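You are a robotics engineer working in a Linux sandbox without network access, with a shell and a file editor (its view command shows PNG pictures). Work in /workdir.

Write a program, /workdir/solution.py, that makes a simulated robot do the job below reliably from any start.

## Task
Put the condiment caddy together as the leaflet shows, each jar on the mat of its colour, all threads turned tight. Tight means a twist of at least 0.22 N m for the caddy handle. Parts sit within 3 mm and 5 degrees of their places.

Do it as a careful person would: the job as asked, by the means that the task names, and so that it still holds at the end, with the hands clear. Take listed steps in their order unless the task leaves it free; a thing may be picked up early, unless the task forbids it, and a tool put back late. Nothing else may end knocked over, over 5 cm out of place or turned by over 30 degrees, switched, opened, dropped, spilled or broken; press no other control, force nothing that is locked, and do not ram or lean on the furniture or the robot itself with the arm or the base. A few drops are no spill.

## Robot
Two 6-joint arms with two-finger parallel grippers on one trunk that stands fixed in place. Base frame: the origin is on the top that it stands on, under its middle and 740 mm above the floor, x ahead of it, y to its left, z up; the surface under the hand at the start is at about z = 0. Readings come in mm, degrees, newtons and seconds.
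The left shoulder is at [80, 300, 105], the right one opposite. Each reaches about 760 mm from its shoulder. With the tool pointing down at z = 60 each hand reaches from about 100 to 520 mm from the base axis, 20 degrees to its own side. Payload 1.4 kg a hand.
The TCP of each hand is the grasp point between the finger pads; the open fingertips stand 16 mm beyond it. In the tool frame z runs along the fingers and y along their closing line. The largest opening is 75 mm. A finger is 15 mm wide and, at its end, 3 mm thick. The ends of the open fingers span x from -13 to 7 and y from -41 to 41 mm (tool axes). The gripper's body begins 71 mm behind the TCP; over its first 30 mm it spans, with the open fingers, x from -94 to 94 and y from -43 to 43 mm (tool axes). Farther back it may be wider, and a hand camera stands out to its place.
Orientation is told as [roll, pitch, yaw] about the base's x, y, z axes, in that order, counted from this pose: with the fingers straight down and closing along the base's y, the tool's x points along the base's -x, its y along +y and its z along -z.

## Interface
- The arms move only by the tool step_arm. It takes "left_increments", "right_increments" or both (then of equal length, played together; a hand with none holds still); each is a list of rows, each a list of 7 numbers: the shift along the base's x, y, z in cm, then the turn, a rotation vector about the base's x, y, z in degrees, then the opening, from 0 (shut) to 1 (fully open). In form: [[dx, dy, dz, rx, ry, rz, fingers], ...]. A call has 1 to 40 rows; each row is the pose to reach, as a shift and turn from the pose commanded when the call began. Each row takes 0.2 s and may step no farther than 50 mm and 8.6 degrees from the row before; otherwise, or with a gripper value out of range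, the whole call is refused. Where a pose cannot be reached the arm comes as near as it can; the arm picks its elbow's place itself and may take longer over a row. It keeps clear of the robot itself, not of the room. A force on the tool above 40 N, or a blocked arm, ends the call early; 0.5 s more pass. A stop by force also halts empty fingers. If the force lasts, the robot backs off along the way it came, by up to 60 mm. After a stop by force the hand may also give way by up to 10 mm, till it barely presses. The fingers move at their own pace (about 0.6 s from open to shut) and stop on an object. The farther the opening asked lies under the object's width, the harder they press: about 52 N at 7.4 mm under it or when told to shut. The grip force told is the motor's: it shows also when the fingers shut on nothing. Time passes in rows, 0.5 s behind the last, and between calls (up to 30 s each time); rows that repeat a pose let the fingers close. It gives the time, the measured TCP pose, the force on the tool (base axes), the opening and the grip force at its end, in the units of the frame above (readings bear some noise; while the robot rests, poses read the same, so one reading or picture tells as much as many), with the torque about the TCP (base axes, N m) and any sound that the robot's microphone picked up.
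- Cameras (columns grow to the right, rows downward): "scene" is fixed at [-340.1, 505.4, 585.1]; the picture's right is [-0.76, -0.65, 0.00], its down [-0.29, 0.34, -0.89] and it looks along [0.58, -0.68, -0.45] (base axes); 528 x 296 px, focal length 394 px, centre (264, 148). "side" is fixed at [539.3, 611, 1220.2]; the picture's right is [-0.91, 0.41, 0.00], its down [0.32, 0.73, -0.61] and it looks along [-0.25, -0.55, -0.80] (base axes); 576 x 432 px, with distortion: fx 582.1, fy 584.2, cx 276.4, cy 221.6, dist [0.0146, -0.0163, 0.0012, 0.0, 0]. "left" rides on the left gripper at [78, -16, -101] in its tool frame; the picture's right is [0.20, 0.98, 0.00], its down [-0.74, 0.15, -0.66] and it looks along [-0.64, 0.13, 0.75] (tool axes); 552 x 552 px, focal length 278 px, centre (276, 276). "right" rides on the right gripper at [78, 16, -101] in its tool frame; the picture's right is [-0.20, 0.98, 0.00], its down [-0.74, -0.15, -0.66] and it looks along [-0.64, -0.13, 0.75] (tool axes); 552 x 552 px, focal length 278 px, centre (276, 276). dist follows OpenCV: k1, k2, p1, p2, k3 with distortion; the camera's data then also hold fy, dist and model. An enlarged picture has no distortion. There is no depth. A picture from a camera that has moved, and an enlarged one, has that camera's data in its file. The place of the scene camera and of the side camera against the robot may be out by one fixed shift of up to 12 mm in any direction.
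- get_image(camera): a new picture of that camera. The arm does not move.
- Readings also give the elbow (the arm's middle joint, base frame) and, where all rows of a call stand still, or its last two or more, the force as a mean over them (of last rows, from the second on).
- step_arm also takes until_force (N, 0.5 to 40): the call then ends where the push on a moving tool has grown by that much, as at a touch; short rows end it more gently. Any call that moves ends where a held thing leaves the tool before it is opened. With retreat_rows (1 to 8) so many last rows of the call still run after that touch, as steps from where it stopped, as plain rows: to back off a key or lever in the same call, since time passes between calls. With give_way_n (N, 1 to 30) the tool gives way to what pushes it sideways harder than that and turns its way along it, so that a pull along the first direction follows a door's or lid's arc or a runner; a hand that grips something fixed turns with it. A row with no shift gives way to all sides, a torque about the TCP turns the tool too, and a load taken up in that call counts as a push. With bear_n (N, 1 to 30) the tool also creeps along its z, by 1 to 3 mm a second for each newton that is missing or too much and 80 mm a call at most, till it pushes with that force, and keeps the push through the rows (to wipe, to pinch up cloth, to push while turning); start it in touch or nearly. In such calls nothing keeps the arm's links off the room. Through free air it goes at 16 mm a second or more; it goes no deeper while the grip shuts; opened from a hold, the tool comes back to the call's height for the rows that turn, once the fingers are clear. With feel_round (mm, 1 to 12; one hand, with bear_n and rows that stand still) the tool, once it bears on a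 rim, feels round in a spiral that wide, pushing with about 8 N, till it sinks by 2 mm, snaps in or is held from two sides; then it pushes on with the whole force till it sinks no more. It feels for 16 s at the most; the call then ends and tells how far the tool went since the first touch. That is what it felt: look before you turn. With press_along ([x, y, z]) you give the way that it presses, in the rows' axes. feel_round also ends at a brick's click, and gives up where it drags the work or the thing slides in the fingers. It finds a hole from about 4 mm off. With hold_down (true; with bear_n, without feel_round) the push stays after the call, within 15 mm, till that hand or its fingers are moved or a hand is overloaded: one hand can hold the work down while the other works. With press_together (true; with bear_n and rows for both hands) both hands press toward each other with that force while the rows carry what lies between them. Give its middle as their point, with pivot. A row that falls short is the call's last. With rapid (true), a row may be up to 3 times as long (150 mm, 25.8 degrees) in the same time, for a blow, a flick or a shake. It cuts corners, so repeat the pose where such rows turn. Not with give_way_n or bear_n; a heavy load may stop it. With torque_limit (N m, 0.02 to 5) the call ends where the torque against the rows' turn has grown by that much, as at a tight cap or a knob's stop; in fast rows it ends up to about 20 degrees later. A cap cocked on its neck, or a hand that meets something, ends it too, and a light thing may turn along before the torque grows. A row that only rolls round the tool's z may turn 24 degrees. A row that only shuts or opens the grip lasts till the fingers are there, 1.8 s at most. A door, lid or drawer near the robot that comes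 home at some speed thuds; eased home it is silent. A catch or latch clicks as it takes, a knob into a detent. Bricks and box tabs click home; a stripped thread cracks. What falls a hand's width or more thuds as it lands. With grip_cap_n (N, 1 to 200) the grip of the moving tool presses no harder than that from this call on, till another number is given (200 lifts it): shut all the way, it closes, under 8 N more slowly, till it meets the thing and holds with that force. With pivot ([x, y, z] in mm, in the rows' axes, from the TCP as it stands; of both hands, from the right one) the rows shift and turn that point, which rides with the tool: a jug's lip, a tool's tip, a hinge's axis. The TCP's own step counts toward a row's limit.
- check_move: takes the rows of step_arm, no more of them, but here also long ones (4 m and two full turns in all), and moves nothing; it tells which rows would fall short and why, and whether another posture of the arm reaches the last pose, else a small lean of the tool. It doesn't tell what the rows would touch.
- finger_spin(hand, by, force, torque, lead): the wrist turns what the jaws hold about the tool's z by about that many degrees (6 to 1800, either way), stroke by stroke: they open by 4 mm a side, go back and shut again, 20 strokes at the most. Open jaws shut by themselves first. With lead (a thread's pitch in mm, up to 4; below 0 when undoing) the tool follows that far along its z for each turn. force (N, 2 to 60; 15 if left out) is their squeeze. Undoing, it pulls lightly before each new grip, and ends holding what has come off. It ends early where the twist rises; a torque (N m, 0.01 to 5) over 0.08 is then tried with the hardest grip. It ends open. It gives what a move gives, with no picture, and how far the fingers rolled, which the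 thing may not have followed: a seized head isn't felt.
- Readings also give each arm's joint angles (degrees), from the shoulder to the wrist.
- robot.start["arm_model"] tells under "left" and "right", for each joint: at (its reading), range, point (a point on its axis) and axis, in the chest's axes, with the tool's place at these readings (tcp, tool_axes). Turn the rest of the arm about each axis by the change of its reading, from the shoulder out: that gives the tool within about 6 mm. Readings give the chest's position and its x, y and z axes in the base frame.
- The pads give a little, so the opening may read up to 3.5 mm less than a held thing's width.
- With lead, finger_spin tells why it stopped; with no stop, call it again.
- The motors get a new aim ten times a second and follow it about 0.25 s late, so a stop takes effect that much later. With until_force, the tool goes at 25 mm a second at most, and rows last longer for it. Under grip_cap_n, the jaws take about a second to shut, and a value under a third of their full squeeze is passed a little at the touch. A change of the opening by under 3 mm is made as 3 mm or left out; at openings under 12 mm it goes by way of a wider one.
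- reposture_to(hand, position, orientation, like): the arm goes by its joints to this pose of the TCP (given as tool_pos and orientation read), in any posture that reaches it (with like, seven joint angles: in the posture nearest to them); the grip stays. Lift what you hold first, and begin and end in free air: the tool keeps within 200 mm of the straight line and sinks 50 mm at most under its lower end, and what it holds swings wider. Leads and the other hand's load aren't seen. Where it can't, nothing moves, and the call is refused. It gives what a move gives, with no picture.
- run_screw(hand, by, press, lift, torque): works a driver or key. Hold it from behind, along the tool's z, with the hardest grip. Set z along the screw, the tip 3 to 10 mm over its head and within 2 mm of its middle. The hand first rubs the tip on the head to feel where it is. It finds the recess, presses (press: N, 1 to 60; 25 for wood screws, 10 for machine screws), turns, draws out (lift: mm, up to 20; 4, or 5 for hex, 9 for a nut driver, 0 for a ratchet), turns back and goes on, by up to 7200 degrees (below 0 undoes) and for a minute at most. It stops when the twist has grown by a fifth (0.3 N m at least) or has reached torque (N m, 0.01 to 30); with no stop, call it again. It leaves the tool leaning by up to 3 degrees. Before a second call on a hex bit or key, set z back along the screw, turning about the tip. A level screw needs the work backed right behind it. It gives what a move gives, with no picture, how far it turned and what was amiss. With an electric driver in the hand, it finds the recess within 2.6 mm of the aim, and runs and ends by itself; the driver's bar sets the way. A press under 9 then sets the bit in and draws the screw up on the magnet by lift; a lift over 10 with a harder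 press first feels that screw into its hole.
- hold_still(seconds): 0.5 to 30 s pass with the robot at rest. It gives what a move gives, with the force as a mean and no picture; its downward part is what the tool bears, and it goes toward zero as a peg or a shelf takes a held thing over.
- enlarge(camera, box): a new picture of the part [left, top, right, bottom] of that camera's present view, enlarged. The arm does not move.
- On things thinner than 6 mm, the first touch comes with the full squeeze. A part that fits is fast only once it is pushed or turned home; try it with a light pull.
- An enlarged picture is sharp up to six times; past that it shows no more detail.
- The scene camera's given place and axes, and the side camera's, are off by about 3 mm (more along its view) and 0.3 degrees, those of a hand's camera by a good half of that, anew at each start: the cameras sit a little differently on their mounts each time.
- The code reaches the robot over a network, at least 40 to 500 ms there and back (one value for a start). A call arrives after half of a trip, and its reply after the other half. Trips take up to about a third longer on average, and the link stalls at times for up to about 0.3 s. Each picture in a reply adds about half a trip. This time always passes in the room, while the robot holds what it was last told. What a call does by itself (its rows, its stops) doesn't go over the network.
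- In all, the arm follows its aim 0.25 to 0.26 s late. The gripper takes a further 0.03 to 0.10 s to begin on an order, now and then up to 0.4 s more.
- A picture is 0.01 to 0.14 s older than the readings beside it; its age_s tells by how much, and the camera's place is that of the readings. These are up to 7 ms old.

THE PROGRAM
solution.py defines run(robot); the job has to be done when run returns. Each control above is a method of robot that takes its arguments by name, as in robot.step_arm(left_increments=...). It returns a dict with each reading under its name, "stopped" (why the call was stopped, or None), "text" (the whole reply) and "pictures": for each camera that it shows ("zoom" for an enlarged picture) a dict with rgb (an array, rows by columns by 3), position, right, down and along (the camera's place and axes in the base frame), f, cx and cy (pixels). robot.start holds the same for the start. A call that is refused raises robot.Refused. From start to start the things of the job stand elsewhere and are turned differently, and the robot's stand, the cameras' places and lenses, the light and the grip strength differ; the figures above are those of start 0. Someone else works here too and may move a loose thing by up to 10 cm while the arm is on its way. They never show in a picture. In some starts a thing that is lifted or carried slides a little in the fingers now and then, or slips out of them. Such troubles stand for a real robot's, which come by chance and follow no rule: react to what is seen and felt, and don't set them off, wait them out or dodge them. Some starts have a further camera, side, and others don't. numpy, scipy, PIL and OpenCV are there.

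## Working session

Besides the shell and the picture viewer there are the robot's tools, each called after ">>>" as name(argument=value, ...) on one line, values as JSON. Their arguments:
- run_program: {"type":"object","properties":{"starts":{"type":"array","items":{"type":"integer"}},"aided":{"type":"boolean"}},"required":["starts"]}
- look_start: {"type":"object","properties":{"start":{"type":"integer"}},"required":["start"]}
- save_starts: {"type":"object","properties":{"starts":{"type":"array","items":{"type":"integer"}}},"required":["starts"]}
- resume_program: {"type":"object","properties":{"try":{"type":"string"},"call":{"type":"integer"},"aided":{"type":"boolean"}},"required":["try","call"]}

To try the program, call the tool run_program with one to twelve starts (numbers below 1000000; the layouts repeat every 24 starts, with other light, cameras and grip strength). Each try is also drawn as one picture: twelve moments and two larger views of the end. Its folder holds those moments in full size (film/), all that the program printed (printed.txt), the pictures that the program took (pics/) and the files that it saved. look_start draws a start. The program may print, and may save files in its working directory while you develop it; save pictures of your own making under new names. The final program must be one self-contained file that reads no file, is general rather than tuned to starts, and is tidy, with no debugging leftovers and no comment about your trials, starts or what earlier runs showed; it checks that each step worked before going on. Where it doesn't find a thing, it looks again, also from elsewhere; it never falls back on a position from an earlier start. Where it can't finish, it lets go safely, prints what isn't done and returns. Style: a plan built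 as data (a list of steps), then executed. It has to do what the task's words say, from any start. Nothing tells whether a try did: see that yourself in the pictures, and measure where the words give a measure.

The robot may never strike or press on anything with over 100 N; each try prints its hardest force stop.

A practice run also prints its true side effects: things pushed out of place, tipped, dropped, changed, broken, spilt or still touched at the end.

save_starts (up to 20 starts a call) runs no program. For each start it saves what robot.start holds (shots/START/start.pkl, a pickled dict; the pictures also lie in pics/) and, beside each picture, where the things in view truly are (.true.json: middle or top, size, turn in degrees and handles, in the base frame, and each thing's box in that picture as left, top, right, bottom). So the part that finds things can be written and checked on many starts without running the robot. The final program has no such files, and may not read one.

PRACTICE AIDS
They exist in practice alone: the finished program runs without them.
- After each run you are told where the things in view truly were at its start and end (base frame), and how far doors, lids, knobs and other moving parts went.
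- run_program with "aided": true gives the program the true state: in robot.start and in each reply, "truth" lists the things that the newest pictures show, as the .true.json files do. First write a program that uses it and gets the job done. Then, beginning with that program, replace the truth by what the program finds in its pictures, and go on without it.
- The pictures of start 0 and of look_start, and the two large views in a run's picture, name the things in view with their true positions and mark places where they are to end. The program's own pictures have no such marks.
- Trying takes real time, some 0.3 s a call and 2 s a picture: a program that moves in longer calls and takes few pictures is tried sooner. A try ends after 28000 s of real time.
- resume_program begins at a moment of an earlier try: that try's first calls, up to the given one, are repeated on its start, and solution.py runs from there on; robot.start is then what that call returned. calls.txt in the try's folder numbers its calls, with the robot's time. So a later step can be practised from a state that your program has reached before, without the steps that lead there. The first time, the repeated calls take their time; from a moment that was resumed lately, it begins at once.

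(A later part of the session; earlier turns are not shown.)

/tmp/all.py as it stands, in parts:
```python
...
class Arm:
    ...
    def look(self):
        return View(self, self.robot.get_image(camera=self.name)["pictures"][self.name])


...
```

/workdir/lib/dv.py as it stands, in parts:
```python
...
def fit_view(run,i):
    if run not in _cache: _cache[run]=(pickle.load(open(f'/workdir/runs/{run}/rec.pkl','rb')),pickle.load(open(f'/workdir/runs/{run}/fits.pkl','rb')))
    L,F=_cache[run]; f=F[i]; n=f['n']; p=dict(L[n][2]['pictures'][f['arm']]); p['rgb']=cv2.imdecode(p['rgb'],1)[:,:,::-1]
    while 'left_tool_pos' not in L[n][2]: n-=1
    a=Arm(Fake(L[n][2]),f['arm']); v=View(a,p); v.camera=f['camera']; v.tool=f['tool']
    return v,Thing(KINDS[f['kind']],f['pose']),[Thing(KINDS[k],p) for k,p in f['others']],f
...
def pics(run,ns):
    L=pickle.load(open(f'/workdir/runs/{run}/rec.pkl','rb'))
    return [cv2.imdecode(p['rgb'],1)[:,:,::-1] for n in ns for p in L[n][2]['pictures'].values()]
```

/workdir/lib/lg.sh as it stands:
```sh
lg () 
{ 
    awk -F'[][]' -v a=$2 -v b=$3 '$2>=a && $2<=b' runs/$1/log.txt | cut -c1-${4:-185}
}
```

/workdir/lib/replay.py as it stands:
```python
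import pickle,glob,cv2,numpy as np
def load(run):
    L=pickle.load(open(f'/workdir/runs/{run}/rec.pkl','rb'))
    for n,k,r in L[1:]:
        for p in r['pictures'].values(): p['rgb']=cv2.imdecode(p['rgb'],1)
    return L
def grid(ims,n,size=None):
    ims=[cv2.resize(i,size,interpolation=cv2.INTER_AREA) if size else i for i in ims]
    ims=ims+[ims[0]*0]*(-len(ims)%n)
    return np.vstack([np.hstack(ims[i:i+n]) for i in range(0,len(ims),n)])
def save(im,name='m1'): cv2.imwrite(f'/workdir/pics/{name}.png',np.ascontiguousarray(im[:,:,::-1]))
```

```bash
cd /workdir && cp -r src bak/src7; for s in 24 25 26 27 28 30 33 34; do echo "=== $s"; grep -E "DROPPED|LANDED|TROUBLE|FAILED|END|Traceback" runs/026_start$s/log.txt | cut -c1-130 | grep -v "TROUBLE dropped"; done | head -230
```

```text
=== 24
[185] DROPPED green jar from [ 272.1 -222.1   70.8] rel base [-44.  43.] w0
[220] DROPPED brown jar from [ 358.9 -219.9   59.4] rel base [43. 44.] w0
[220] LANDED sugar jar [168.0, 82.0, 35.0] rel [-145.  348.   38.] tilt 0
[220] LANDED fish sauce jar [361.0, -220.0, 57.0] rel [45. 44. 58.] tilt 0
[251] DROPPED red jar from [ 271.8 -331.4  112.5] rel base [-45. -66.] w0
[251] LANDED chilli flake jar [253.0, -410.0, 35.0] rel [ -65. -144.   35.] tilt 0
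[251] LANDED sugar jar [168.0, 82.0, 35.0] rel [-145.  349.   38.] tilt 0
[366] DROPPED lid from [ 370.2 -316.   254.8] rel base [ 54. -51.] w0
[443] TROUBLE no hand can bring a lid to its place
[459] TROUBLE no hand can bring a lid to its place
[475] TROUBLE no hand can bring a lid to its place
[491] TROUBLE no hand can bring a lid to its place
[507] TROUBLE no hand can bring a lid to its place
[507] TROUBLE lid on the white jar has been tried too often
[507] FAILED lid on the white jar
[540] DROPPED spoon from [ 429.7 -366.8  149.4] rel base [ 110. -104.] w0
[540] LANDED condiment spoon [435.0, -436.0, 31.0] rel [ 115. -173.   31.] tilt 80
[597] TROUBLE no hand can bring a spoon to its place
[621] TROUBLE no hand can bring a spoon to its place
[645] TROUBLE no hand can bring a spoon to its place
[669] TROUBLE no hand can bring a spoon to its place
[693] TROUBLE no hand can bring a spoon to its place
[693] TROUBLE spoon 2 has been tried too often
[693] FAILED spoon 2
[694] END real 2579 calls 1194 cpu 743 sim 1785
=== 25
[96] DROPPED pillar from [ 429.8 -338.7  182.4] rel base [-260. -129.] w0
[96] LANDED brass pillar [391.0, -411.0, 50.0] rel [-340. -109.   50.] tilt 0
[215] TROUBLE no pillar is seen
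[275] TROUBLE no pillar is seen
[327] TROUBLE no pillar is seen
[391] TROUBLE no pillar is seen
[447] TROUBLE no pillar is seen
[511] TROUBLE no pillar is seen
[511] TROUBLE pillar 4 has been tried too often
[511] FAILED pillar 4
[512] END real 1807 calls 865 cpu 400 sim 1266
=== 26
[235] DROPPED ring plate from [399.2 317.7 150.8] rel base [-163.   83.] w0
[235] LANDED ring plate [372.0, 403.0, 16.0] rel [-248.   56.   16.] tilt 3
[235] LANDED jar lid [309.0, 413.0, 17.0] rel [-258.   -8.   17.] tilt 6
[294] TROUBLE no ring plate is seen
[346] TROUBLE no ring plate is seen
[398] TROUBLE no ring plate is seen
[450] TROUBLE no ring plate is seen
[502] TROUBLE no ring plate is seen
[502] TROUBLE ring plate has been tried too often
[502] FAILED ring plate
[503] END real 1455 calls 822 cpu 270 sim 1105
=== 27
[101] DROPPED pillar from [235.7  87.   48.2] rel base [84.  1.] w0
[101] LANDED brass pillar [309.0, 175.0, 9.0] rel [184. -55.   9.] tilt 90
[142] DROPPED pillar from [ 357.2 -227.   143.1] rel base [-202. -176.] w0
[142] LANDED brass pillar [353.0, -281.0, 37.0] rel [-256. -182.   37.] tilt 90
[160] TROUBLE the left arm finds no clear way
[237] TROUBLE no hand can bring a pillar to its place
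[303] TROUBLE no hand can bring a pillar to its place
[373] TROUBLE no hand can bring a pillar to its place
[439] TROUBLE no hand can bring a pillar to its place
[505] TROUBLE no hand can bring a pillar to its place
[575] TROUBLE no hand can bring a pillar to its place
[575] TROUBLE pillar 3 has been tried too often
[575] FAILED pillar 3
[576] END real 2112 calls 1010 cpu 529 sim 1604
=== 28
[157] TROUBLE the right arm was stopped: stopped in row 1 (right hand): the held thing left the tool; the commanded pose is now th
[192] DROPPED ring plate from [419.7 -26.  231.3] rel base [-82.  90.] w0
[192] LANDED ring plate [431.0, 20.0, 29.0] rel [-127.  105.   29.] tilt 11
[192] LANDED brass pillar [311.0, -42.0, 31.0] rel [-77. -20.  31.] tilt 90
[248] DROPPED green jar from [380.6 -68.2  62.4] rel base [-44.  45.] w0
[248] LANDED brass pillar [311.0, -42.0, 31.0] rel [-77. -21.  31.] tilt 90
[280] DROPPED brown jar from [307.2 211.  111.6] rel base [-328.    1.] w0
[280] LANDED brass pillar [311.0, -42.0, 31.0] rel [-76. -21.  31.] tilt 90
[280] LANDED sugar jar [229.0, 76.0, 35.0] rel [-202.  -90.   35.] tilt 0
[280] LANDED fish sauce jar [356.0, 345.0, 26.0] rel [-457.   63.   26.] tilt 90
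[280] LANDED jar lid [307.0, 119.0, 15.0] rel [-237.   -9.   15.] tilt 0
[352] DROPPED red jar from [ 234.1 -302.3   56.7] rel base [ 175. -123.] w0
[352] LANDED brass pillar [311.0, -42.0, 31.0] rel [-77. -21.  31.] tilt 90
[352] LANDED chilli flake jar [234.0, -304.0, 35.0] rel [ 176. -124.   36.] tilt 0
[352] LANDED jar lid [294.0, -577.0, 15.0] rel [454. -91.  16.] tilt 0
[403] DROPPED white jar from [ 301.5 -161.9   64.2] rel base [ 43. -42.] w0
[403] LANDED brass pillar [311.0, -42.0, 31.0] rel [-76. -20.  32.] tilt 90
[403] LANDED sugar jar [300.0, -167.0, 57.0] rel [ 48. -44.  57.] tilt 0
[452] DROPPED lid from [ 342.9 -539.4  179.4] rel base [422. -40.] w0
[452] LANDED brass pillar [311.0, -42.0, 31.0] rel [-76. -20.  32.] tilt 90
[452] LANDED jar lid [314.0, -608.0, 15.0] rel [487. -77.  14.] tilt 0
[500] DROPPED lid from [249.1  79.  134.4] rel base [-204.  -68.] w0
[500] LANDED brass pillar [311.0, -42.0, 31.0] rel [-77. -20.  31.] tilt 90
[500] LANDED jar lid [314.0, -608.0, 15.0] rel [486. -78.  17.] tilt 0
[500] LANDED jar lid [201.0, 191.0, 15.0] rel [-320. -104.   15.] tilt 0
[537] TROUBLE no hand can bring a lid to its place
[554] TROUBLE no hand can bring a lid to its place
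[570] TROUBLE no hand can bring a lid to its place
[586] TROUBLE no hand can bring a lid to its place
[602] TROUBLE no hand can bring a lid to its place
[618] TROUBLE no hand can bring a lid to its place
[618] TROUBLE lid on the white jar has been tried too often
[618] FAILED lid on the white jar
[651] DROPPED spoon from [ 443.7 -463.2  197.3] rel base [356.  67.] w0
[651] LANDED brass pillar [311.0, -42.0, 31.0] rel [-77. -20.  31.] tilt 90
[651] LANDED jar lid [314.0, -608.0, 15.0] rel [486. -77.  13.] tilt 0
[651] LANDED condiment spoon [297.0, -438.0, 5.0] rel [315. -76.   3.] tilt 90
[839] END real 2744 calls 1488 cpu 633 sim 2037
=== 30
[97] DROPPED pillar from [288.9  61.5 100.6] rel base [204. -68.] w0
[97] LANDED brass pillar [285.0, 4.0, 9.0] rel [261. -80.   9.] tilt 90
[240] DROPPED ring plate from [355.9 476.  147.4] rel base [-197.   53.] w0
[240] LANDED ring plate [440.0, 512.0, 51.0] rel [-222.  141.   51.] tilt 26
[240] LANDED sugar jar [343.0, 537.0, 35.0] rel [-260.   49.   35.] tilt 0
[299] TROUBLE no ring plate is seen
[351] TROUBLE no ring plate is seen
[403] TROUBLE no ring plate is seen
[455] TROUBLE no ring plate is seen
[507] TROUBLE no ring plate is seen
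[507] TROUBLE ring plate has been tried too often
[507] FAILED ring plate
[508] END real 1838 calls 876 cpu 409 sim 1282
=== 33
[180] DROPPED ring plate from [244.1 218.6 257.5] rel base [11. -1.] w0
[180] LANDED ring plate [352.0, 255.0, 30.0] rel [120.  32.  31.] tilt 10
[224] DROPPED green jar from [186.6 263.6  61.1] rel base [-45.  44.] w0
[258] DROPPED brown jar from [274.5 264.3  74.6] rel base [44. 43.] w0
[258] LANDED fish sauce jar [277.0, 264.0, 57.0] rel [47. 43. 57.] tilt 0
[293] DROPPED red jar from [187.7 173.9  63.6] rel base [-45. -44.] w0
[293] LANDED chilli flake jar [190.0, 177.0, 57.0] rel [-42. -41.  56.] tilt 0
[324] DROPPED white jar from [427.  157.2 114.1] rel base [193. -66.] w0
[324] LANDED sugar jar [479.0, 169.0, 35.0] rel [245. -55.  36.] tilt 0
[463] DROPPED spoon from [ 404.8 -146.9   65.5] rel base [ 163. -370.] w0
[463] LANDED condiment spoon [404.0, -147.0, 69.0] rel [ 163. -370.   70.] tilt 0
[518] DROPPED spoon from [317.4 161.8 190. ] rel base [ 84. -60.] w0
[518] LANDED condiment spoon [355.0, 177.0, 5.0] rel [122. -45.   5.] tilt 90
[547] TROUBLE the ring plate is not where it should be
[550] TROUBLE the right arm was stopped: stopped in row 1 (left hand): the arm was blocked (forearm on the other arm); the command
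[607] TROUBLE no hand can bring a spoon to its place
[665] TROUBLE no hand can bring a spoon to its place
[681] TROUBLE no hand can bring a spoon to its place
[681] TROUBLE spoon 3 has been tried too often
[681] FAILED spoon 3
[682] TROUBLE no hand can bring a spoon to its place
[702] TROUBLE no hand can bring a spoon to its place
[764] TROUBLE no hand can bring a spoon to its place
[784] TROUBLE no hand can bring a spoon to its place
[846] TROUBLE no hand can bring a spoon to its place
[868] TROUBLE no hand can bring a spoon to its place
[868] TROUBLE spoon 4 has been tried too often
[868] FAILED spoon 4
[869] END real 3120 calls 1577 cpu 953 sim 2348
=== 34
[128] DROPPED pillar from [ 259.1 -195.4   78. ] rel base [  1. -83.] w0
[128] LANDED brass pillar [127.0, -147.0, 9.0] rel [ -55. -212.   10.] tilt 90
[202] TROUBLE the green jar is not where it should be
[231] DROPPED green jar from [ 242.3 -569.6  215.2] rel base [ 373. -121.] w0
[336] DROPPED lid from [ 381.6 -142.7  107. ] rel base [-44.  45.] w0
[371] DROPPED lid from [ 385.5 -231.1   98.5] rel base [44. 43.] w0
[371] LANDED jar lid [386.0, -231.0, 100.0] rel [44. 44. 99.] tilt 0
[403] DROPPED lid from [ 291.7 -148.2  114.6] rel base [-45. -45.] w0
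[403] LANDED jar lid [293.0, -146.0, 104.0] rel [-47. -44. 104.] tilt 14
[443] DROPPED lid from [ 499.2 -672.8  115.3] rel base [492. 131.] w0
[443] LANDED jar lid [492.0, -664.0, 15.0] rel [483. 124.  13.] tilt 0
[460] TROUBLE no hand can bring a lid to its place
[476] TROUBLE no hand can bring a lid to its place
[492] TROUBLE no hand can bring a lid to its place
[508] TROUBLE no hand can bring a lid to its place
[524] TROUBLE no hand can bring a lid to its place
[524] TROUBLE lid on the white jar has been tried too often
[524] FAILED lid on the white jar
[537] DROPPED spoon from [ 448.1 -265.8  140.5] rel base [ 82. 104.] w0
[537] LANDED jar lid [492.0, -664.0, 15.0] rel [483. 124.  14.] tilt 0
[537] LANDED condiment spoon [363.0, -358.0, 5.0] rel [169.  14.   4.] tilt 90
[582] DROPPED spoon from [ 264.9 -278.2   78. ] rel base [ 83. -80.] w0
[582] LANDED jar lid [492.0, -664.0, 15.0] rel [481. 125.  16.] tilt 0
[582] LANDED condiment spoon [197.0, -289.0, 23.0] rel [  90. -148.   24.] tilt 94
[593] TROUBLE no hand can bring a spoon to its place
[633] TROUBLE no hand can bring a spoon to its place
[669] TROUBLE no hand can bring a spoon to its place
[705] TROUBLE no hand can bring a spoon to its place
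[741] TROUBLE no hand can bring a spoon to its place
[741] TROUBLE spoon 2 has been tried too often
[741] FAILED spoon 2
[742] END real 2549 calls 1329 cpu 638 sim 2017
```

```bash
cd /workdir && . lib/lg.sh; lg 026_start34 425 480 | grep -v "^\[[0-9]*\]     [a-z]* [0-9]* rows" | head -90
```

```text
[426]   fit#113 lid held q0.99 moved [ 0.   0.6  0.1  0.2 -0.  -0. ] at [ 293.6 -149.4  100.2] err [-0.4 -0.5  0.2] tilt 1 | STEADY [-0.2  0.7  0.   0.2  0.1 -0. ] err [-0.4 -0.5  0.1] 
[426]   fit#114 ring plate  q0.78 moved [-0.2 -0.   0.  -0.1 -0.  -0.1] at [ 340.8 -190.7   49.1] err [-0.2 -0.7  0.4] tilt 0 yaw -1
[428] SNAP put t=1136
[431]   fit#115 ring plate  q0.79 moved [-0.2  1.3 -0.  -0.   0.   0.3] at [ 340.6 -189.4   49. ] err [-0.4  0.6  0.4] tilt 0 yaw -0
[431]   fit#116 lid  q0.98 moved [-0.3  0.8  0.2  0.  -0.1  0. ] at [ 292.9 -148.4   86.3] err [-1.1  0.7  1.3] tilt 0
[431] SNAP lid on the white jar t=1140
[431] CARRY lid on the white jar r 7.2 [ 497. -672.] [570. -35.  40.   0.] [241.   3.  40.  -0.] 
[433]   fit#117 lid  q0.90 moved [-0.2 -1.4  0.7 -0.1 -0.   0. ] at [ 497.  -673.6    1.5] err [-2.  -0.6  1.5] tilt 0
[437]   fit#118 lid  q0.91 moved [-0.8  0.9 -0.3 -0.1  0.1 -0. ] at [ 496.3 -672.7    1.3] err [-2.7  0.3  1.3] tilt 0
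[440]   fit#119 lid held q0.88 moved [ 0.  -0.   0.5  0.1 -0.  -0. ] at [ 494.7 -671.    27.6] err [-2.2 -0.   1.5] tilt 1 | STEADY [ 0.  -0.1  0.1  0.  -0.1 -0. ] err [-2.3 -0.1  1.2] 
[443] DROPPED lid from [ 499.2 -672.8  115.3] rel base [492. 131.] w0
[443] LANDED jar lid [492.0, -664.0, 15.0] rel [483. 124.  13.] tilt 0
[443] SNAP dropped t=1164
[443] TROUBLE dropped
[460] confirm lid [ 489.2 -664.5   17.7] True
[460] stock 6 views; missing []
[460]     rack [ 378.2 -509.8    0.4] -90 0 
[460]     spoon [ 402.4 -503.9    8.6] -90 1 err [-1.6  1.  -0.2] tilt 0 yaw -0
[460]     spoon [ 402.7 -545.9    8.9] -90 1 err [-1.8  0.6  0.1] tilt 0 yaw -0
[460]     spoon [ 402.4 -419.6    8. ] -90 0 err [-1.6  0.3 -0.7] tilt 0 yaw -0
[460]     spoon [ 402.2 -461.6    8.5] -90 0 err [-1.7  0.5 -0.3] tilt 0 yaw -0
[460]     handle [ 159.7 -254.8   10.9] -79 86 
[460]     lid [ 489.2 -664.5   17.7] 150 179 err [ -2.7  -0.7 -12.2] tilt 0
[460] TROUBLE no hand can bring a lid to its place
[476] confirm lid [ 490.8 -665.    16.1] True
[476] stock 6 views; missing []
[476]     rack [ 378.1 -510.     0.4] -90 0 
[476]     spoon [ 402.5 -504.2    8.7] -90 1 err [-1.6  0.7 -0.1] tilt 0 yaw -0
[476]     spoon [ 402.5 -546.1    8.9] -90 1 err [-1.9  0.3  0.2] tilt 0 yaw -0
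[476]     spoon [ 402.2 -419.4    8.1] -90 0 err [-1.6  0.4 -0.6] tilt 0 yaw -0
[476]     spoon [ 402.9 -462.     8.6] -90 1 err [-1.4  0.9 -0.2] tilt 0 yaw -0
[476]     handle [ 159.7 -254.6   10.9] -79 86 
[476]     lid [ 490.8 -665.    16.1] 150 179 err [ -1.1  -1.2 -13.7] tilt 0
[476] TROUBLE no hand can bring a lid to its place
```

```bash
cd /workdir && . lib/lg.sh; lg 026_start24 350 460 | grep -E "CARRY|confirm|stock|lid|SNAP|TROUBLE" | head -70; echo; lg 026_start28 452 556 | grep -E "CARRY|confirm|stock|lid|SNAP|TROUBLE" | head -60
```

```text
[350]   fit#108 lid held q0.67 moved [ 0.  -0.2 -0.5  0.1 -0.   0. ] at [ 275.2 -310.5   99.4] err [-1.9  0.6  0.4] tilt 1 | STEADY [-0.  -0.3 -0.  -0.1  0.  -0. ] err [-1.9  0.5  0.8] 
[352] SNAP put t=765
[355]   fit#111 lid  q0.88 moved [ 1.1 -0.1  0.1  0.  -0.   0. ] at [ 273.9 -309.8   86.1] err [-1.2  0.3  1. ] tilt 0
[355] SNAP lid on the white jar t=769
[355] CARRY lid on the white jar r 7.1 [ 512. -609.] [544.  35.  30.  -0.] [297.   2.  31.  -0.] 
[357]   fit#112 lid  q0.97 moved [-1.8  0.2  0.2  0.  -0.1  0. ] at [ 510.5 -608.4    0.3] err ?
[360]   fit#113 lid  q0.91 moved [ 1.1  0.6  0.4  0.  -0.   0. ] at [ 511.7 -607.8    0.6] err ?
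[363]   fit#114 lid held q0.90 moved [-0.  -0.9  0.4 -0.6 -0.  -0. ] at [ 510.8 -608.2   30. ] err ? | STEADY [ 0.  -1.2  0.1 -0.5 -0.  -0. ] err ?
[366] DROPPED lid from [ 370.2 -316.   254.8] rel base [ 54. -51.] w0
[366] SNAP dropped t=790
[366] TROUBLE dropped
[377] confirm lid [ 361.2 -309.1   85. ] False
[381] confirm lid [ 440.5 -206.3   81.8] False
[385] confirm lid [ 435.  -190.3   81.8] False
[389] confirm lid [ 444.5 -282.1   82.7] False
[389] stock 3 views; missing ['lid']
[435] confirm lid [ 446.3 -432.    24.7] False
[439] confirm lid [ 365.7 -309.5   86.1] False
[443] confirm lid [ 450.2 -156.6   81.8] True
[443] stock 20 views; missing []
[443]     lid [ 450.2 -156.6   81.8] 168 134 err ?
[443] TROUBLE no hand can bring a lid to its place
[459] confirm lid [ 446.5 -432.4   25.1] True
[459] stock 6 views; missing []
[459]     lid [ 446.5 -432.4   25.1] 6 148 err ?
[459] TROUBLE no hand can bring a lid to its place

[452] DROPPED lid from [ 342.9 -539.4  179.4] rel base [422. -40.] w0
[452] LANDED jar lid [314.0, -608.0, 15.0] rel [487. -77.  14.] tilt 0
[452] SNAP dropped t=1079
[452] TROUBLE dropped
[469] confirm lid [ 315.3 -608.6   18.9] True
[469] stock 6 views; missing []
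[469]     lid [166.3 180.1   0.4] 0 0 err [-0.7  1.1  0.4] tilt 0
[469]     lid [306.3 119.5   0.7] 0 0 err [-0.7  0.5  0.7] tilt 0
[469]     lid [ 315.3 -608.6   18.9] 89 176 err [  1.   -1.  -10.7] tilt 0
[469] CARRY lid on the brown jar r 3.2 [306. 119.] [484.   0.  20.  -0.] [355.  28.  20.  -0.] 
[471]   fit#109 lid  q1.00 moved [ 2.3 -0.   0.2  0.1 -0.  -0. ] at [308.6 119.5   0.9] err [1.5 0.4 0.8] tilt 0
[474]   fit#110 lid  q0.92 moved [-2.4  0.7  0.1  0.   0.   0. ] at [306.2 120.1   1. ] err [-0.8  1.1  1. ] tilt 0
[479]   fit#111 lid held q0.91 moved [ 0.   1.2  1.8  0.4 -0.  -0. ] at [305.  120.2  28. ] err [0.1 0.2 1.9] tilt 0 | taken
[480] TRUTHMOVE jar lid [ 387. -154.  133.] 1
[481]   fit#112 lid held q0.78 moved [-0.  -0.3 -1.5  0.  -0.  -0. ] at [ 387.2 -154.2  118.4] err [ 0.2 -0.2  0.4] tilt 1 | taken
[483]   fit#114 lid held q0.84 moved [-0.  -0.2 -1.6  0.   0.  -0. ] at [ 388.2 -155.3  101. ] err [ 0.1 -0.3 -0.1] tilt 1 | taken
[486] SNAP put t=1152
[489]   fit#117 lid  q0.94 moved [-0.2  0.7  0.1  0.1  0.   0. ] at [ 387.4 -155.5   85.5] err [-0.7  0.5  0.5] tilt 0
[489] SNAP lid on the red jar t=1155
[489] CARRY lid on the red jar r 2.9 [166. 180.] [489.  -3.  20.   0.] [317.   7.  20.   0.] 
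[491]   fit#118 lid  q1.00 moved [ 2.   0.8  0.3  0.1 -0.   0. ] at [168.3 181.    0.7] err [1.3 1.9 0.7] tilt 0
[494]   fit#119 lid  q0.93 moved [ 0.6 -0.1  0.4  0.   0.   0. ] at [168.9 180.8   1.2] err [1.9 1.8 1.1] tilt 0
[497]   fit#120 lid held q0.89 moved [-0.   0.2 -0.1  0.3 -0.   0. ] at [169.2 181.7  28.1] err [1.2 0.6 2. ] tilt 0 | STEADY [-0.4  0.1 -0.   0.1  0.3  0. ] err [1.2 0.6 2.1] tilt 0
[500] DROPPED lid from [249.1  79.  134.4] rel base [-204.  -68.] w0
[500] LANDED jar lid [314.0, -608.0, 15.0] rel [486. -78.  17.] tilt 0
[500] LANDED jar lid [201.0, 191.0, 15.0] rel [-320. -104.   15.] tilt 0
[500] SNAP dropped t=1173
[500] TROUBLE dropped
[520] confirm lid [201.9 191.6  -0.8] True
[520] stock 6 views; missing []
[520]     lid [ 316.2 -603.9   18.8] 89 176 err [  1.9   3.7 -10.8] tilt 0
[520]     lid [201.9 191.6  -0.8] 0 0 err [ 0.9  0.6 -0.8] tilt 0
[520] CARRY lid on the red jar l 3.4 [202. 192.] [176.  38.  20.   0.] [440.   5.  20.  -0.] 
[522]   fit#121 lid  q0.99 moved [ 0.1 -0.   0.3  0.  -0.1 -0. ] at [201.9 191.6  -0.5] err [ 0.9  0.6 -0.5] tilt 0
[525]   fit#122 lid  q0.92 moved [-0.5 -0.8  0.2 -0.  -0.   0. ] at [201.5 190.8  -0.3] err [ 0.5 -0.2 -0.3] tilt 0
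[528]   fit#123 lid held q0.92 moved [ 0.  -0.5  0.6 -0.3 -0.   0. ] at [199.6 190.7  26.3] err [-0.4 -0.2  0.3] tilt 1 | STEADY [ 0.1 -0.6  0.1 -0.3 -0.   0. ] err [-0.3 -0.1 -0.2] til
[529] TRUTHMOVE jar lid [291. -79. 130.] 0
[530]   fit#124 lid held q0.77 moved [-0.   0.1 -0.1  0.1 -0.   0. ] at [290.7 -78.2 114.9] err [-0.3  0.8 -0.1] tilt 0 | STEADY [ 0.1  0.1 -0.   0.1 -0.1  0. ] err [-0.3  0.8 -0. ] til
[532]   fit#126 lid held q0.87 moved [-0.   0.1 -0.5  0.1 -0.   0. ] at [291.3 -78.5  98.8] err [ 0.2  1.5 -0.3] tilt 1 | STEADY [ 0.  0. -0.  0. -0.  0.] err [0.1 1.5 0.2] tilt 1
[534] SNAP put t=1258
[537]   fit#129 lid  q0.91 moved [ 0.3 -0.2  0.3 -0.  -0.  -0. ] at [290.6 -77.7  85. ] err [ 0.5  1.3 -0.1] tilt 0
[537] SNAP lid on the white jar t=1263
[537] TROUBLE no hand can bring a lid to its place
[554] confirm lid [ 314.8 -608.7   18.6] True
[554] stock 6 views; missing []
[554]     lid [ 314.8 -608.7   18.6] -175 176 err [  1.2  -0.9 -11.1] tilt 0
[554] TROUBLE no hand can bring a lid to its place
```

```bash
cd /workdir && cat > /tmp/a.py <<'E'
from dv import *
import re
def conf(run,n):
    return pics(run,range(n-3,n+1))[-2:]
ims=[]
for run,n in [('026_start24',459),('026_start24',443),('026_start24',621),('026_start34',633),('026_start33',665)]:
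    L=pickle.load(open(f'/workdir/runs/{run}/rec.pkl','rb'))
    ns=[k for k in sorted(L) if k<=n and L[k][0]=='get_image'][-2:]
    for k,im in zip(ns,pics(run,ns)):
        im=cv2.resize(np.ascontiguousarray(im),(400,400),interpolation=cv2.INTER_AREA); cv2.putText(im,f'{run[-2:]} {k}',(3,14),0,.5,(0,255,255)); ims.append(im)
save(grid(ims,4))
E
PYTHONPATH=lib timeout 300 python3 /tmp/a.py; . lib/lg.sh; lg 026_start24 540 625 | grep -E "CARRY|confirm|stock|    spoon|SNAP|TROUBLE" | head -30;  lg 026_start34 582 640 | grep -E "CARRY|confirm|stock|    spoon|SNAP|TROUBLE" | head -30
```

```text
[540] SNAP dropped t=1376
[540] TROUBLE dropped
[547] stock 3 views; missing ['spoon']
[547]     spoon [ 403.4 -502.4    8.4] -90 0 err [ 0.3  1.7 -0.3] tilt 0 yaw 0
[547]     spoon [ 402.7 -459.5    8.3] -90 1 err [-0.1  1.1 -0.5] tilt 0 yaw 0
[593] confirm spoon [ 403.4 -419.7    9.1] False
[597] confirm spoon [ 404.1 -258.8   60.6] True
[597] stock 20 views; missing []
[597]     spoon [ 403.8 -504.3    9.2] -90 1 err [0.7 0.5 0.4] tilt 0 yaw 0
[597]     spoon [ 402.7 -460.6    9.1] -90 0 err [-0.1  1.   0.3] tilt 0 yaw 0
[597]     spoon [ 404.1 -258.8   60.6] 1 90 err ?
[597] TROUBLE no hand can bring a spoon to its place
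[613] confirm spoon [ 403.5 -504.1    7.9] True
[617] confirm spoon [ 403.9 -462.1    7.8] True
[621] confirm spoon [ 404.7 -260.4   58.8] True
[621] stock 6 views; missing []
[621]     spoon [ 403.5 -504.1    7.9] -90 1 err [-0.  -0.3 -0.9] tilt 0 yaw 0
[621]     spoon [ 403.9 -462.1    7.8] -90 1 err [ 0.3  1.2 -1. ] tilt 0 yaw 0
[621]     spoon [ 404.7 -260.4   58.8] 1 90 err ?
[621] TROUBLE no hand can bring a spoon to its place
[582] SNAP dropped t=1544
[582] TROUBLE dropped
[593] confirm spoon [418.6 -97.4  60.6] True
[593] stock 3 views; missing []
[593]     spoon [ 402.  -544.8    9.9] -90 1 err [-2.6  2.   1.1] tilt 0 yaw 0
[593]     spoon [ 413.3 -387.6    5.2] -119 90 err [-1.8  0.6  0.2] tilt 90 yaw 1
[593]     spoon [418.6 -97.4  60.6] -86 90 err ?
[593] TROUBLE no hand can bring a spoon to its place
[621] confirm spoon [ 402.5 -545.3    9.7] True
[625] confirm spoon [ 413.9 -387.3    7.5] True
[629] confirm spoon [358.4 -71.4   5. ] False
[633] confirm spoon [413.9 -95.6  53.8] True
[633] stock 12 views; missing []
[633]     spoon [ 402.5 -545.3    9.7] -90 1 err [-1.9 -0.3  1. ] tilt 0 yaw -0
[633]     spoon [ 413.9 -387.3    7.5] -120 90 err [-1.1  1.2  2.5] tilt 90 yaw 0
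[633]     spoon [413.9 -95.6  53.8] -87 90 err ?
[633] TROUBLE no hand can bring a spoon to its placeTraceback (most recent call last):
  File "/tmp/a.py", line 1, in <module>
    from dv import *
  File "/workdir/lib/dv.py", line 3, in <module>
    from replay import *
  File "/workdir/lib/replay.py", line 1, in <module>
    import pickle,glob,cv2,numpy as np
ModuleNotFoundError: No module named 'cv2'
```

View /workdir/pics/m1.png

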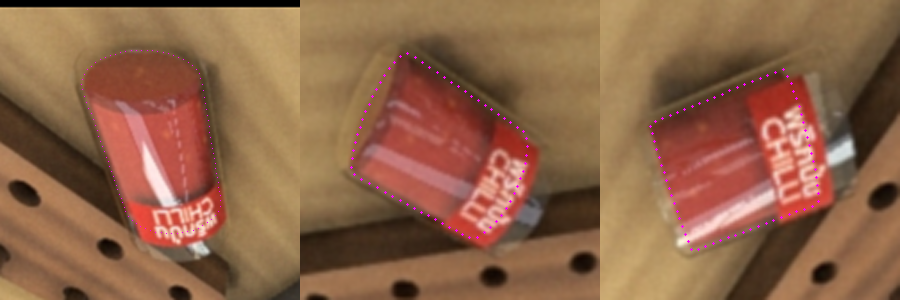

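```bash
cd /workdir && echo $PYTHONPATH; cat > o.sh <<'E'
#!/bin/bash
# offline script runner
cd /workdir; PYTHONPATH=$PYTHONPATH:/workdir/lib timeout ${T:-550} python3 "$@"
E
chmod +x o.sh; ./o.sh /tmp/a.py
```

```text
(no output)
```

View /workdir/pics/m1.png

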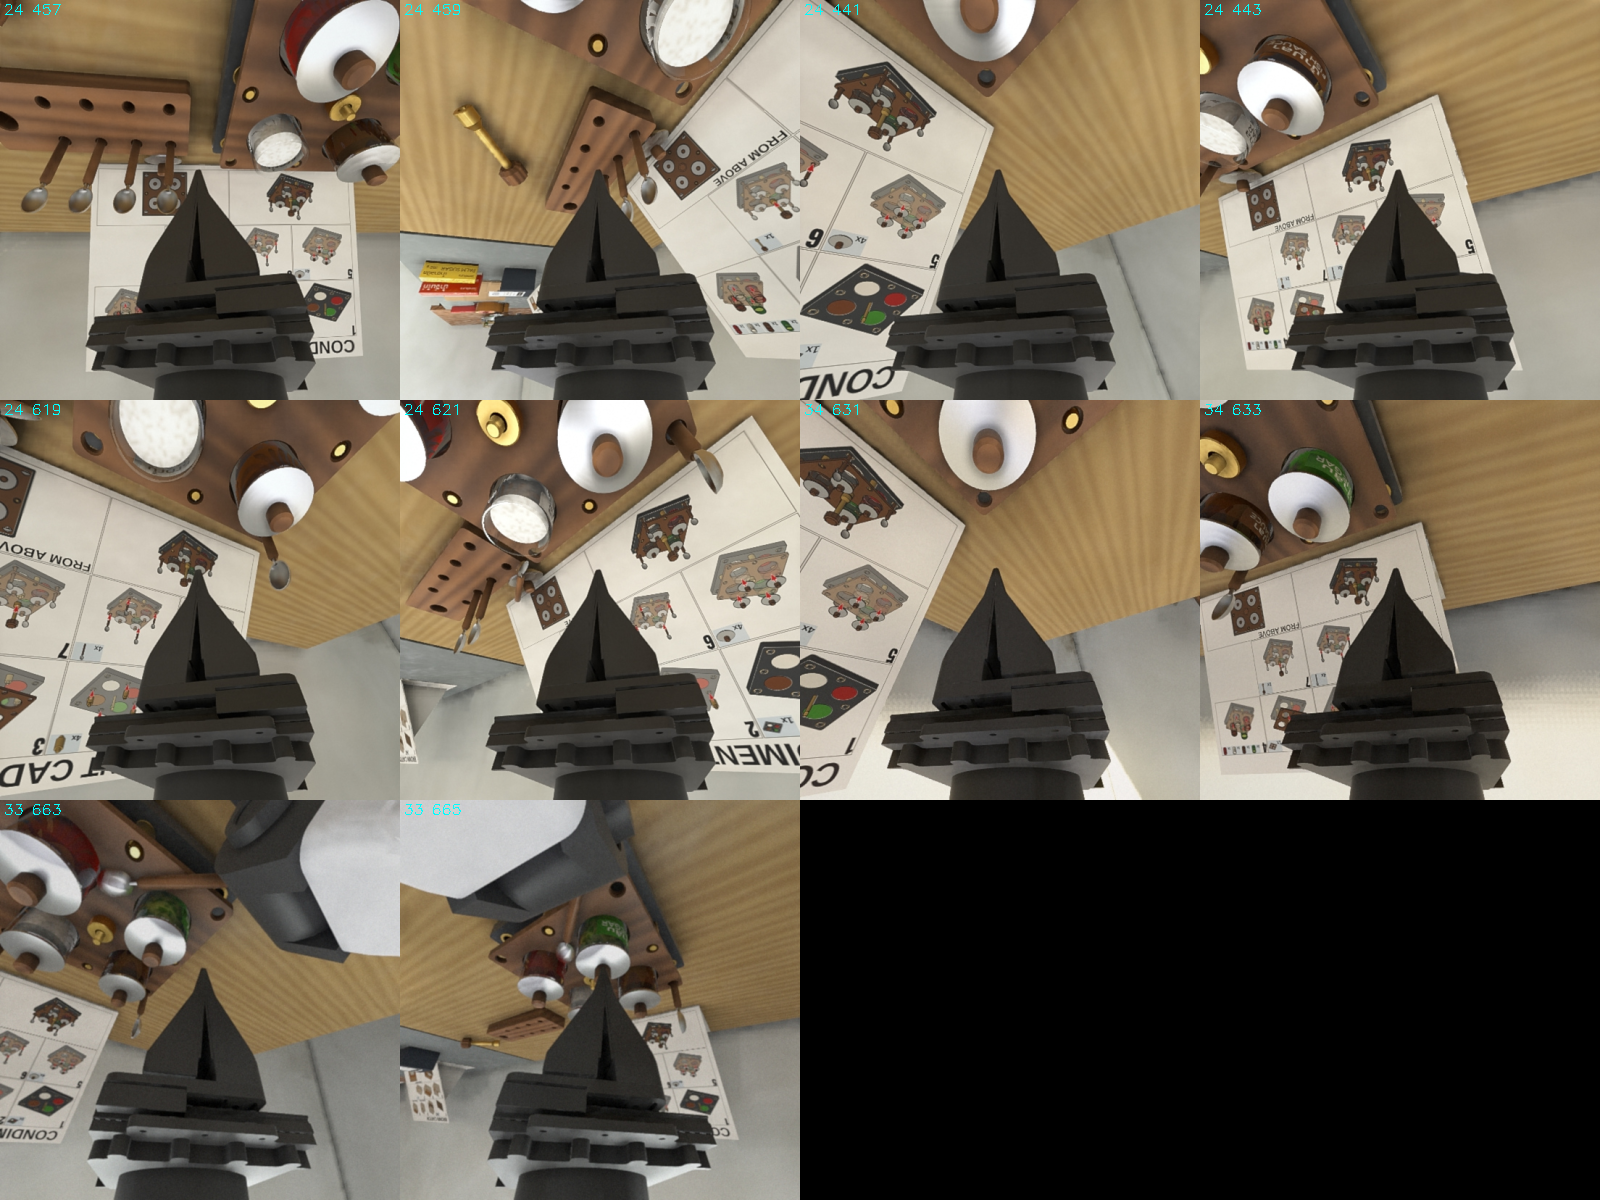

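```bash
cd /workdir && ls runs | tr '\n' ' '; echo; grep -E "left the tool|slipped|slid out" runs/02[2-6]*/log.txt | grep TROUBLE | cut -c1-150; . lib/lg.sh; lg 026_start28 150 178 | cut -c1-170
```

```text
002_start1 003_start0 004_start0 005_start0 006_start1 006_start2 006_start4 006_start6 007_start0 008_start0 009_start7 010_start7 011_start0 011_start3 011_start7 011_start8 012_start0 013_start0 014_start0 014_start3 014_start8 015_start0 016_start0 017_start0 018_start0 019_start0 020_start0 021_start0 022_start0 022_start1 022_start10 022_start11 022_start2 022_start3 022_start4 022_start5 022_start6 022_start7 022_start8 022_start9 023_start1 023_start5 023_start7 023_start9 024_start9 025_start0 025_start10 025_start11 025_start4 025_start5 025_start6 025_start8 025_start9 026_start24 026_start25 026_start26 026_start27 026_start28 026_start30 026_start33 026_start34 
runs/022_start0/log.txt:[133] TROUBLE the pillar has slipped out of the hand
runs/022_start11/log.txt:[155] TROUBLE the right arm was stopped: stopped in row 30 (right hand): the held thing left the tool; the commanded pose is 
runs/022_start5/log.txt:[560] TROUBLE the right arm was stopped: stopped in row 7 (right hand): the held thing left the tool; the commanded pose is no
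runs/022_start8/log.txt:[105] TROUBLE the pillar has slipped out of the hand
runs/023_start5/log.txt:[277] TROUBLE the right arm was stopped: stopped in row 9 (right hand): the held thing left the tool; the commanded pose is no
runs/023_start5/log.txt:[279] TROUBLE the pillar has slipped out of the hand
runs/025_start11/log.txt:[366] TROUBLE the right arm was stopped: stopped in row 19 (right hand): the held thing left the tool; the commanded pose is 
runs/025_start8/log.txt:[226] TROUBLE the right arm was stopped: stopped in row 6 (right hand): the held thing left the tool; the commanded pose is no
runs/025_start8/log.txt:[260] TROUBLE the right arm was stopped: stopped in row 6 (right hand): the held thing left the tool; the commanded pose is no
runs/026_start28/log.txt:[157] TROUBLE the right arm was stopped: stopped in row 1 (right hand): the held thing left the tool; the commanded pose is n
[150]     r 2 rows  at [ 490.7 -460.8   34.2] miss [ 0.8 -1.8  2.  -0.2 -0.5 -0.1] F [-2.9  1.5 -1. ] T [1. 1. 0.] w30.9 
[151]     r 2 rows  at [ 489.7 -458.8   33. ] miss [-0.2  0.2  0.8 -0.1 -0.2  0.1] F [-5.7  1.8 -0.4] T [-2. -5. -4.] w30.9 
[152]     r 2 rows  at [ 489.1 -458.9   33.7] miss [-0.6 -0.1  0.7  0.1  0.1 -0.1] F [-0.6  0.4  0.7] T [ 0.  0. -1.] w16.9 
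[153]     r 6 rows  at [ 488.6 -458.4   61.1] miss [-0.6  0.5 -0.7  0.1  0.4  0.1] F [-3.   0.8 -1.5] T [ 1. -1. -2.] w16.9 
[154]   fit#29 pillar held q1.00 moved [ 0.   0.2  0.9 -0.1  0.   0. ] at [ 489.  -459.9   28.5] err [ 2.1 -0.9  1.5] tilt 1 | taken
[155] TRUTHMOVE brass pillar [330. -35.  35.] 0
[155]     r 26 rows  at [329.8 -36.9  79.1] miss [ 0.7 -1.5  0.4  0.2  0.1  0. ] F [-1.1 -0.7  0.3] T [-2.  2.  5.] w17.2 
[156]   fit#30 pillar held q0.28 moved [ 0.   0.1  0.8  0.  -0.   0. ] at [330.6 -35.3  47.3] err [ 0.7 -0.4 34.3] tilt 0 | STEADY [0. 0. 0. 0. 0. 0.] err [ 0.7 -0.5 33.5
[156]   fit#31 base  q0.90 moved [ 0.1  0.1 -0.1  0.1  0.   0. ] at [ 338.7 -115.6   -0.1] err [-0.3  1.4 -0.7] tilt 0 yaw 0
[157] NOTE stopped in row 1 (right hand): the held thing left the tool; the commanded pose is now the measured one ['stopped in row 1 (right hand): the held thing left th
[157] TROUBLE the right arm was stopped: stopped in row 1 (right hand): the held thing left the tool; the commanded pose is now the measured one
[158]     r 5 rows  at [330.6 -37.6 120.7] miss [ 0.8 -0.6  1.5 -0.   0.  -0. ] F [-2.  -1.6 -0.8] T [ 6. -1. -2.] w0.0 
[159]     r 9 rows  at [331.2 -36.9 199.8] miss [-0.3 -0.9 -0.3 -0.   0.  -0.2] F [-1.2 -0.3 -1.8] T [ 0. -2. -7.] w0.0 
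[161]     r 10 rows  at [331.9 -35.1 221.8] miss [ 0.4  0.9  1.7 -0.3 -0.5  0.2] F [-1.7 -1.2 -0.7] T [ 7. -2.  0.] w0.0 
[163]     r 10 rows  at [331.1 -36.7 199. ] miss [-0.5 -0.7 -1.1 -0.1  0.4 -0. ] F [3.  2.5 2.5] T [-3. -1.  6.] w0.0 
[165]     r 15 rows  at [330.5 -33.4 150.4] miss [-0.4  0.3  0.4  0.1 -0.5 -0. ] F [-2.  -0.7 -0.6] T [ 1. -4. -5.] w0.0 
[167]     r 12 rows  at [332.  -32.4 151.2] miss [ 1.2  1.3  1.2  0.7 -0.4  0.1] F [-0.4 -1.  -0.8] T [0. 1. 1.] w0.0 
[168] confirm pillar [330.3 -33.9  14. ] True
[168] stock 3 views; missing []
[168]     ring plate [461.8 189.    0.9] 18 0 err [0.8 0.9 0.1] tilt 0 yaw 0
[168]     rack [ 378.6 -411.2   -0.1] -93 0 
[168]     spoon [ 401.8 -449.2    8. ] -93 1 err [ 1.5  1.8 -0.8] tilt 0 yaw -0
[168]     spoon [ 407.3 -322.7    8. ] -93 0 err [ 0.4  1.1 -0.7] tilt 0 yaw -0
[168]     spoon [ 402.7 -406.4    7.9] -93 0 err [ 0.7  2.  -0.8] tilt 0 yaw -0
[168]     spoon [ 404.8 -364.3    8. ] -93 0 err [-0.1  2.1 -0.8] tilt 0 yaw -0
[168]     handle [ 379.  -254.    12.9] -9 86 
[168]     lid [ 295.  -577.3   -0.4] 0 0 err [ 1.  -0.3 -0.4] tilt 0
[168]     lid [291.3 264.3   1. ] 0 0 err [-0.7 -0.7  1. ] tilt 0
[168]     lid [167.6 181.   -0.3] 0 0 err [ 0.7  2.  -0.3] tilt 0
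[168]     lid [ 230.3 -450.5   -0. ] 0 0 err ?
[168]     green jar [ 133.6 -156.9    0.5] 0 0 
[168]     brown jar [238.  401.   -0.4] 0 0 err [ 0.  -1.  -0.4] tilt 0
[168]     red jar [ 232.9 -303.4    0.7] 0 0 err [0.9 0.6 0.7] tilt 0
[168]     white jar [229.7  79.7  -0.3] 0 0 err [-0.3  1.7 -0.3] tilt 0
[168]     pillar [330.3 -33.9  14. ] -84 0 err [0.3 1.  1. ] tilt 0
[168] CARRY pillar 4 l 4.9 [330. -34.] [428.  -3.  10.   0.] [429.  -3.  10.  -0.] 
[169]     r 18 rows  at [ 146.  -580.5  247.9] miss [ 0.2  2.5 -4.8  0.6  0.4 -0.2] F [ 2.4 -2.5  0.8] T [-5.  2. -8.] w0.0 
[170]     l 21 rows  at [328.1 -33.8 105.3] miss [-1.4 -1.   1.4 -0.5 -0.  -0.2] F [ 4.2 -4.5  3. ] T [2. 5. 1.] w31.0 
[171]   fit#32 pillar  q1.00 moved [ 0.2 -0.3 -0.   0.  -0.  -0. ] at [330.5 -34.2  13.9] err [0.5 0.7 0.9] tilt 0
[172]     l 5 rows  at [328.  -32.6  72.9] miss [-1.7  0.6 -1.   0.1  0.  -0.2] F [ 1.1 -2.   0.1] T [-1.  5.  0.] w31.0 
[173]     l 8 rows {'until_force': 12.0} at [329.8 -33.6  47.6] miss [ 0.1 -0.4  1.7 -0.1 -0.4  0.1] F [-1.2  1.4 -0.8] T [ 0. -1. -1.] w31.0 
[174]   fit#33 pillar  q1.00 moved [ 0.9  0.8 -0.1 -0.   0.  -0. ] at [331.4 -33.4  13.8] err [1.4 1.5 0.8] tilt 0
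[175]     l 2 rows  at [331.4 -31.   45.4] miss [ 0.8  1.3 -0.4 -0.   0.1  0.2] F [-4.1  4.5 -1.3] T [-3. -3.  1.] w31.0 
[176]     l 2 rows  at [330.  -32.   45.3] miss [-0.6  0.3 -0.5 -0.   0.2 -0. ] F [-0.3  1.5  0.1] T [ 0.  0. -1.] w31.0 
[177]     l 2 rows  at [330.1 -32.   45.4] miss [ 0.1  0.   0.1  0.  -0.   0. ] F [ 0.5 -0.5  0.3] T [-2. -1.  1.] w16.9 
[178]     l 2 rows  at [330.1 -32.   45.4] miss [ 0.  -0.   0.  -0.   0.   0.1] F [ 0.1 -0.9 -0.2] T [ 3. -5. -1.] w31.0 
```

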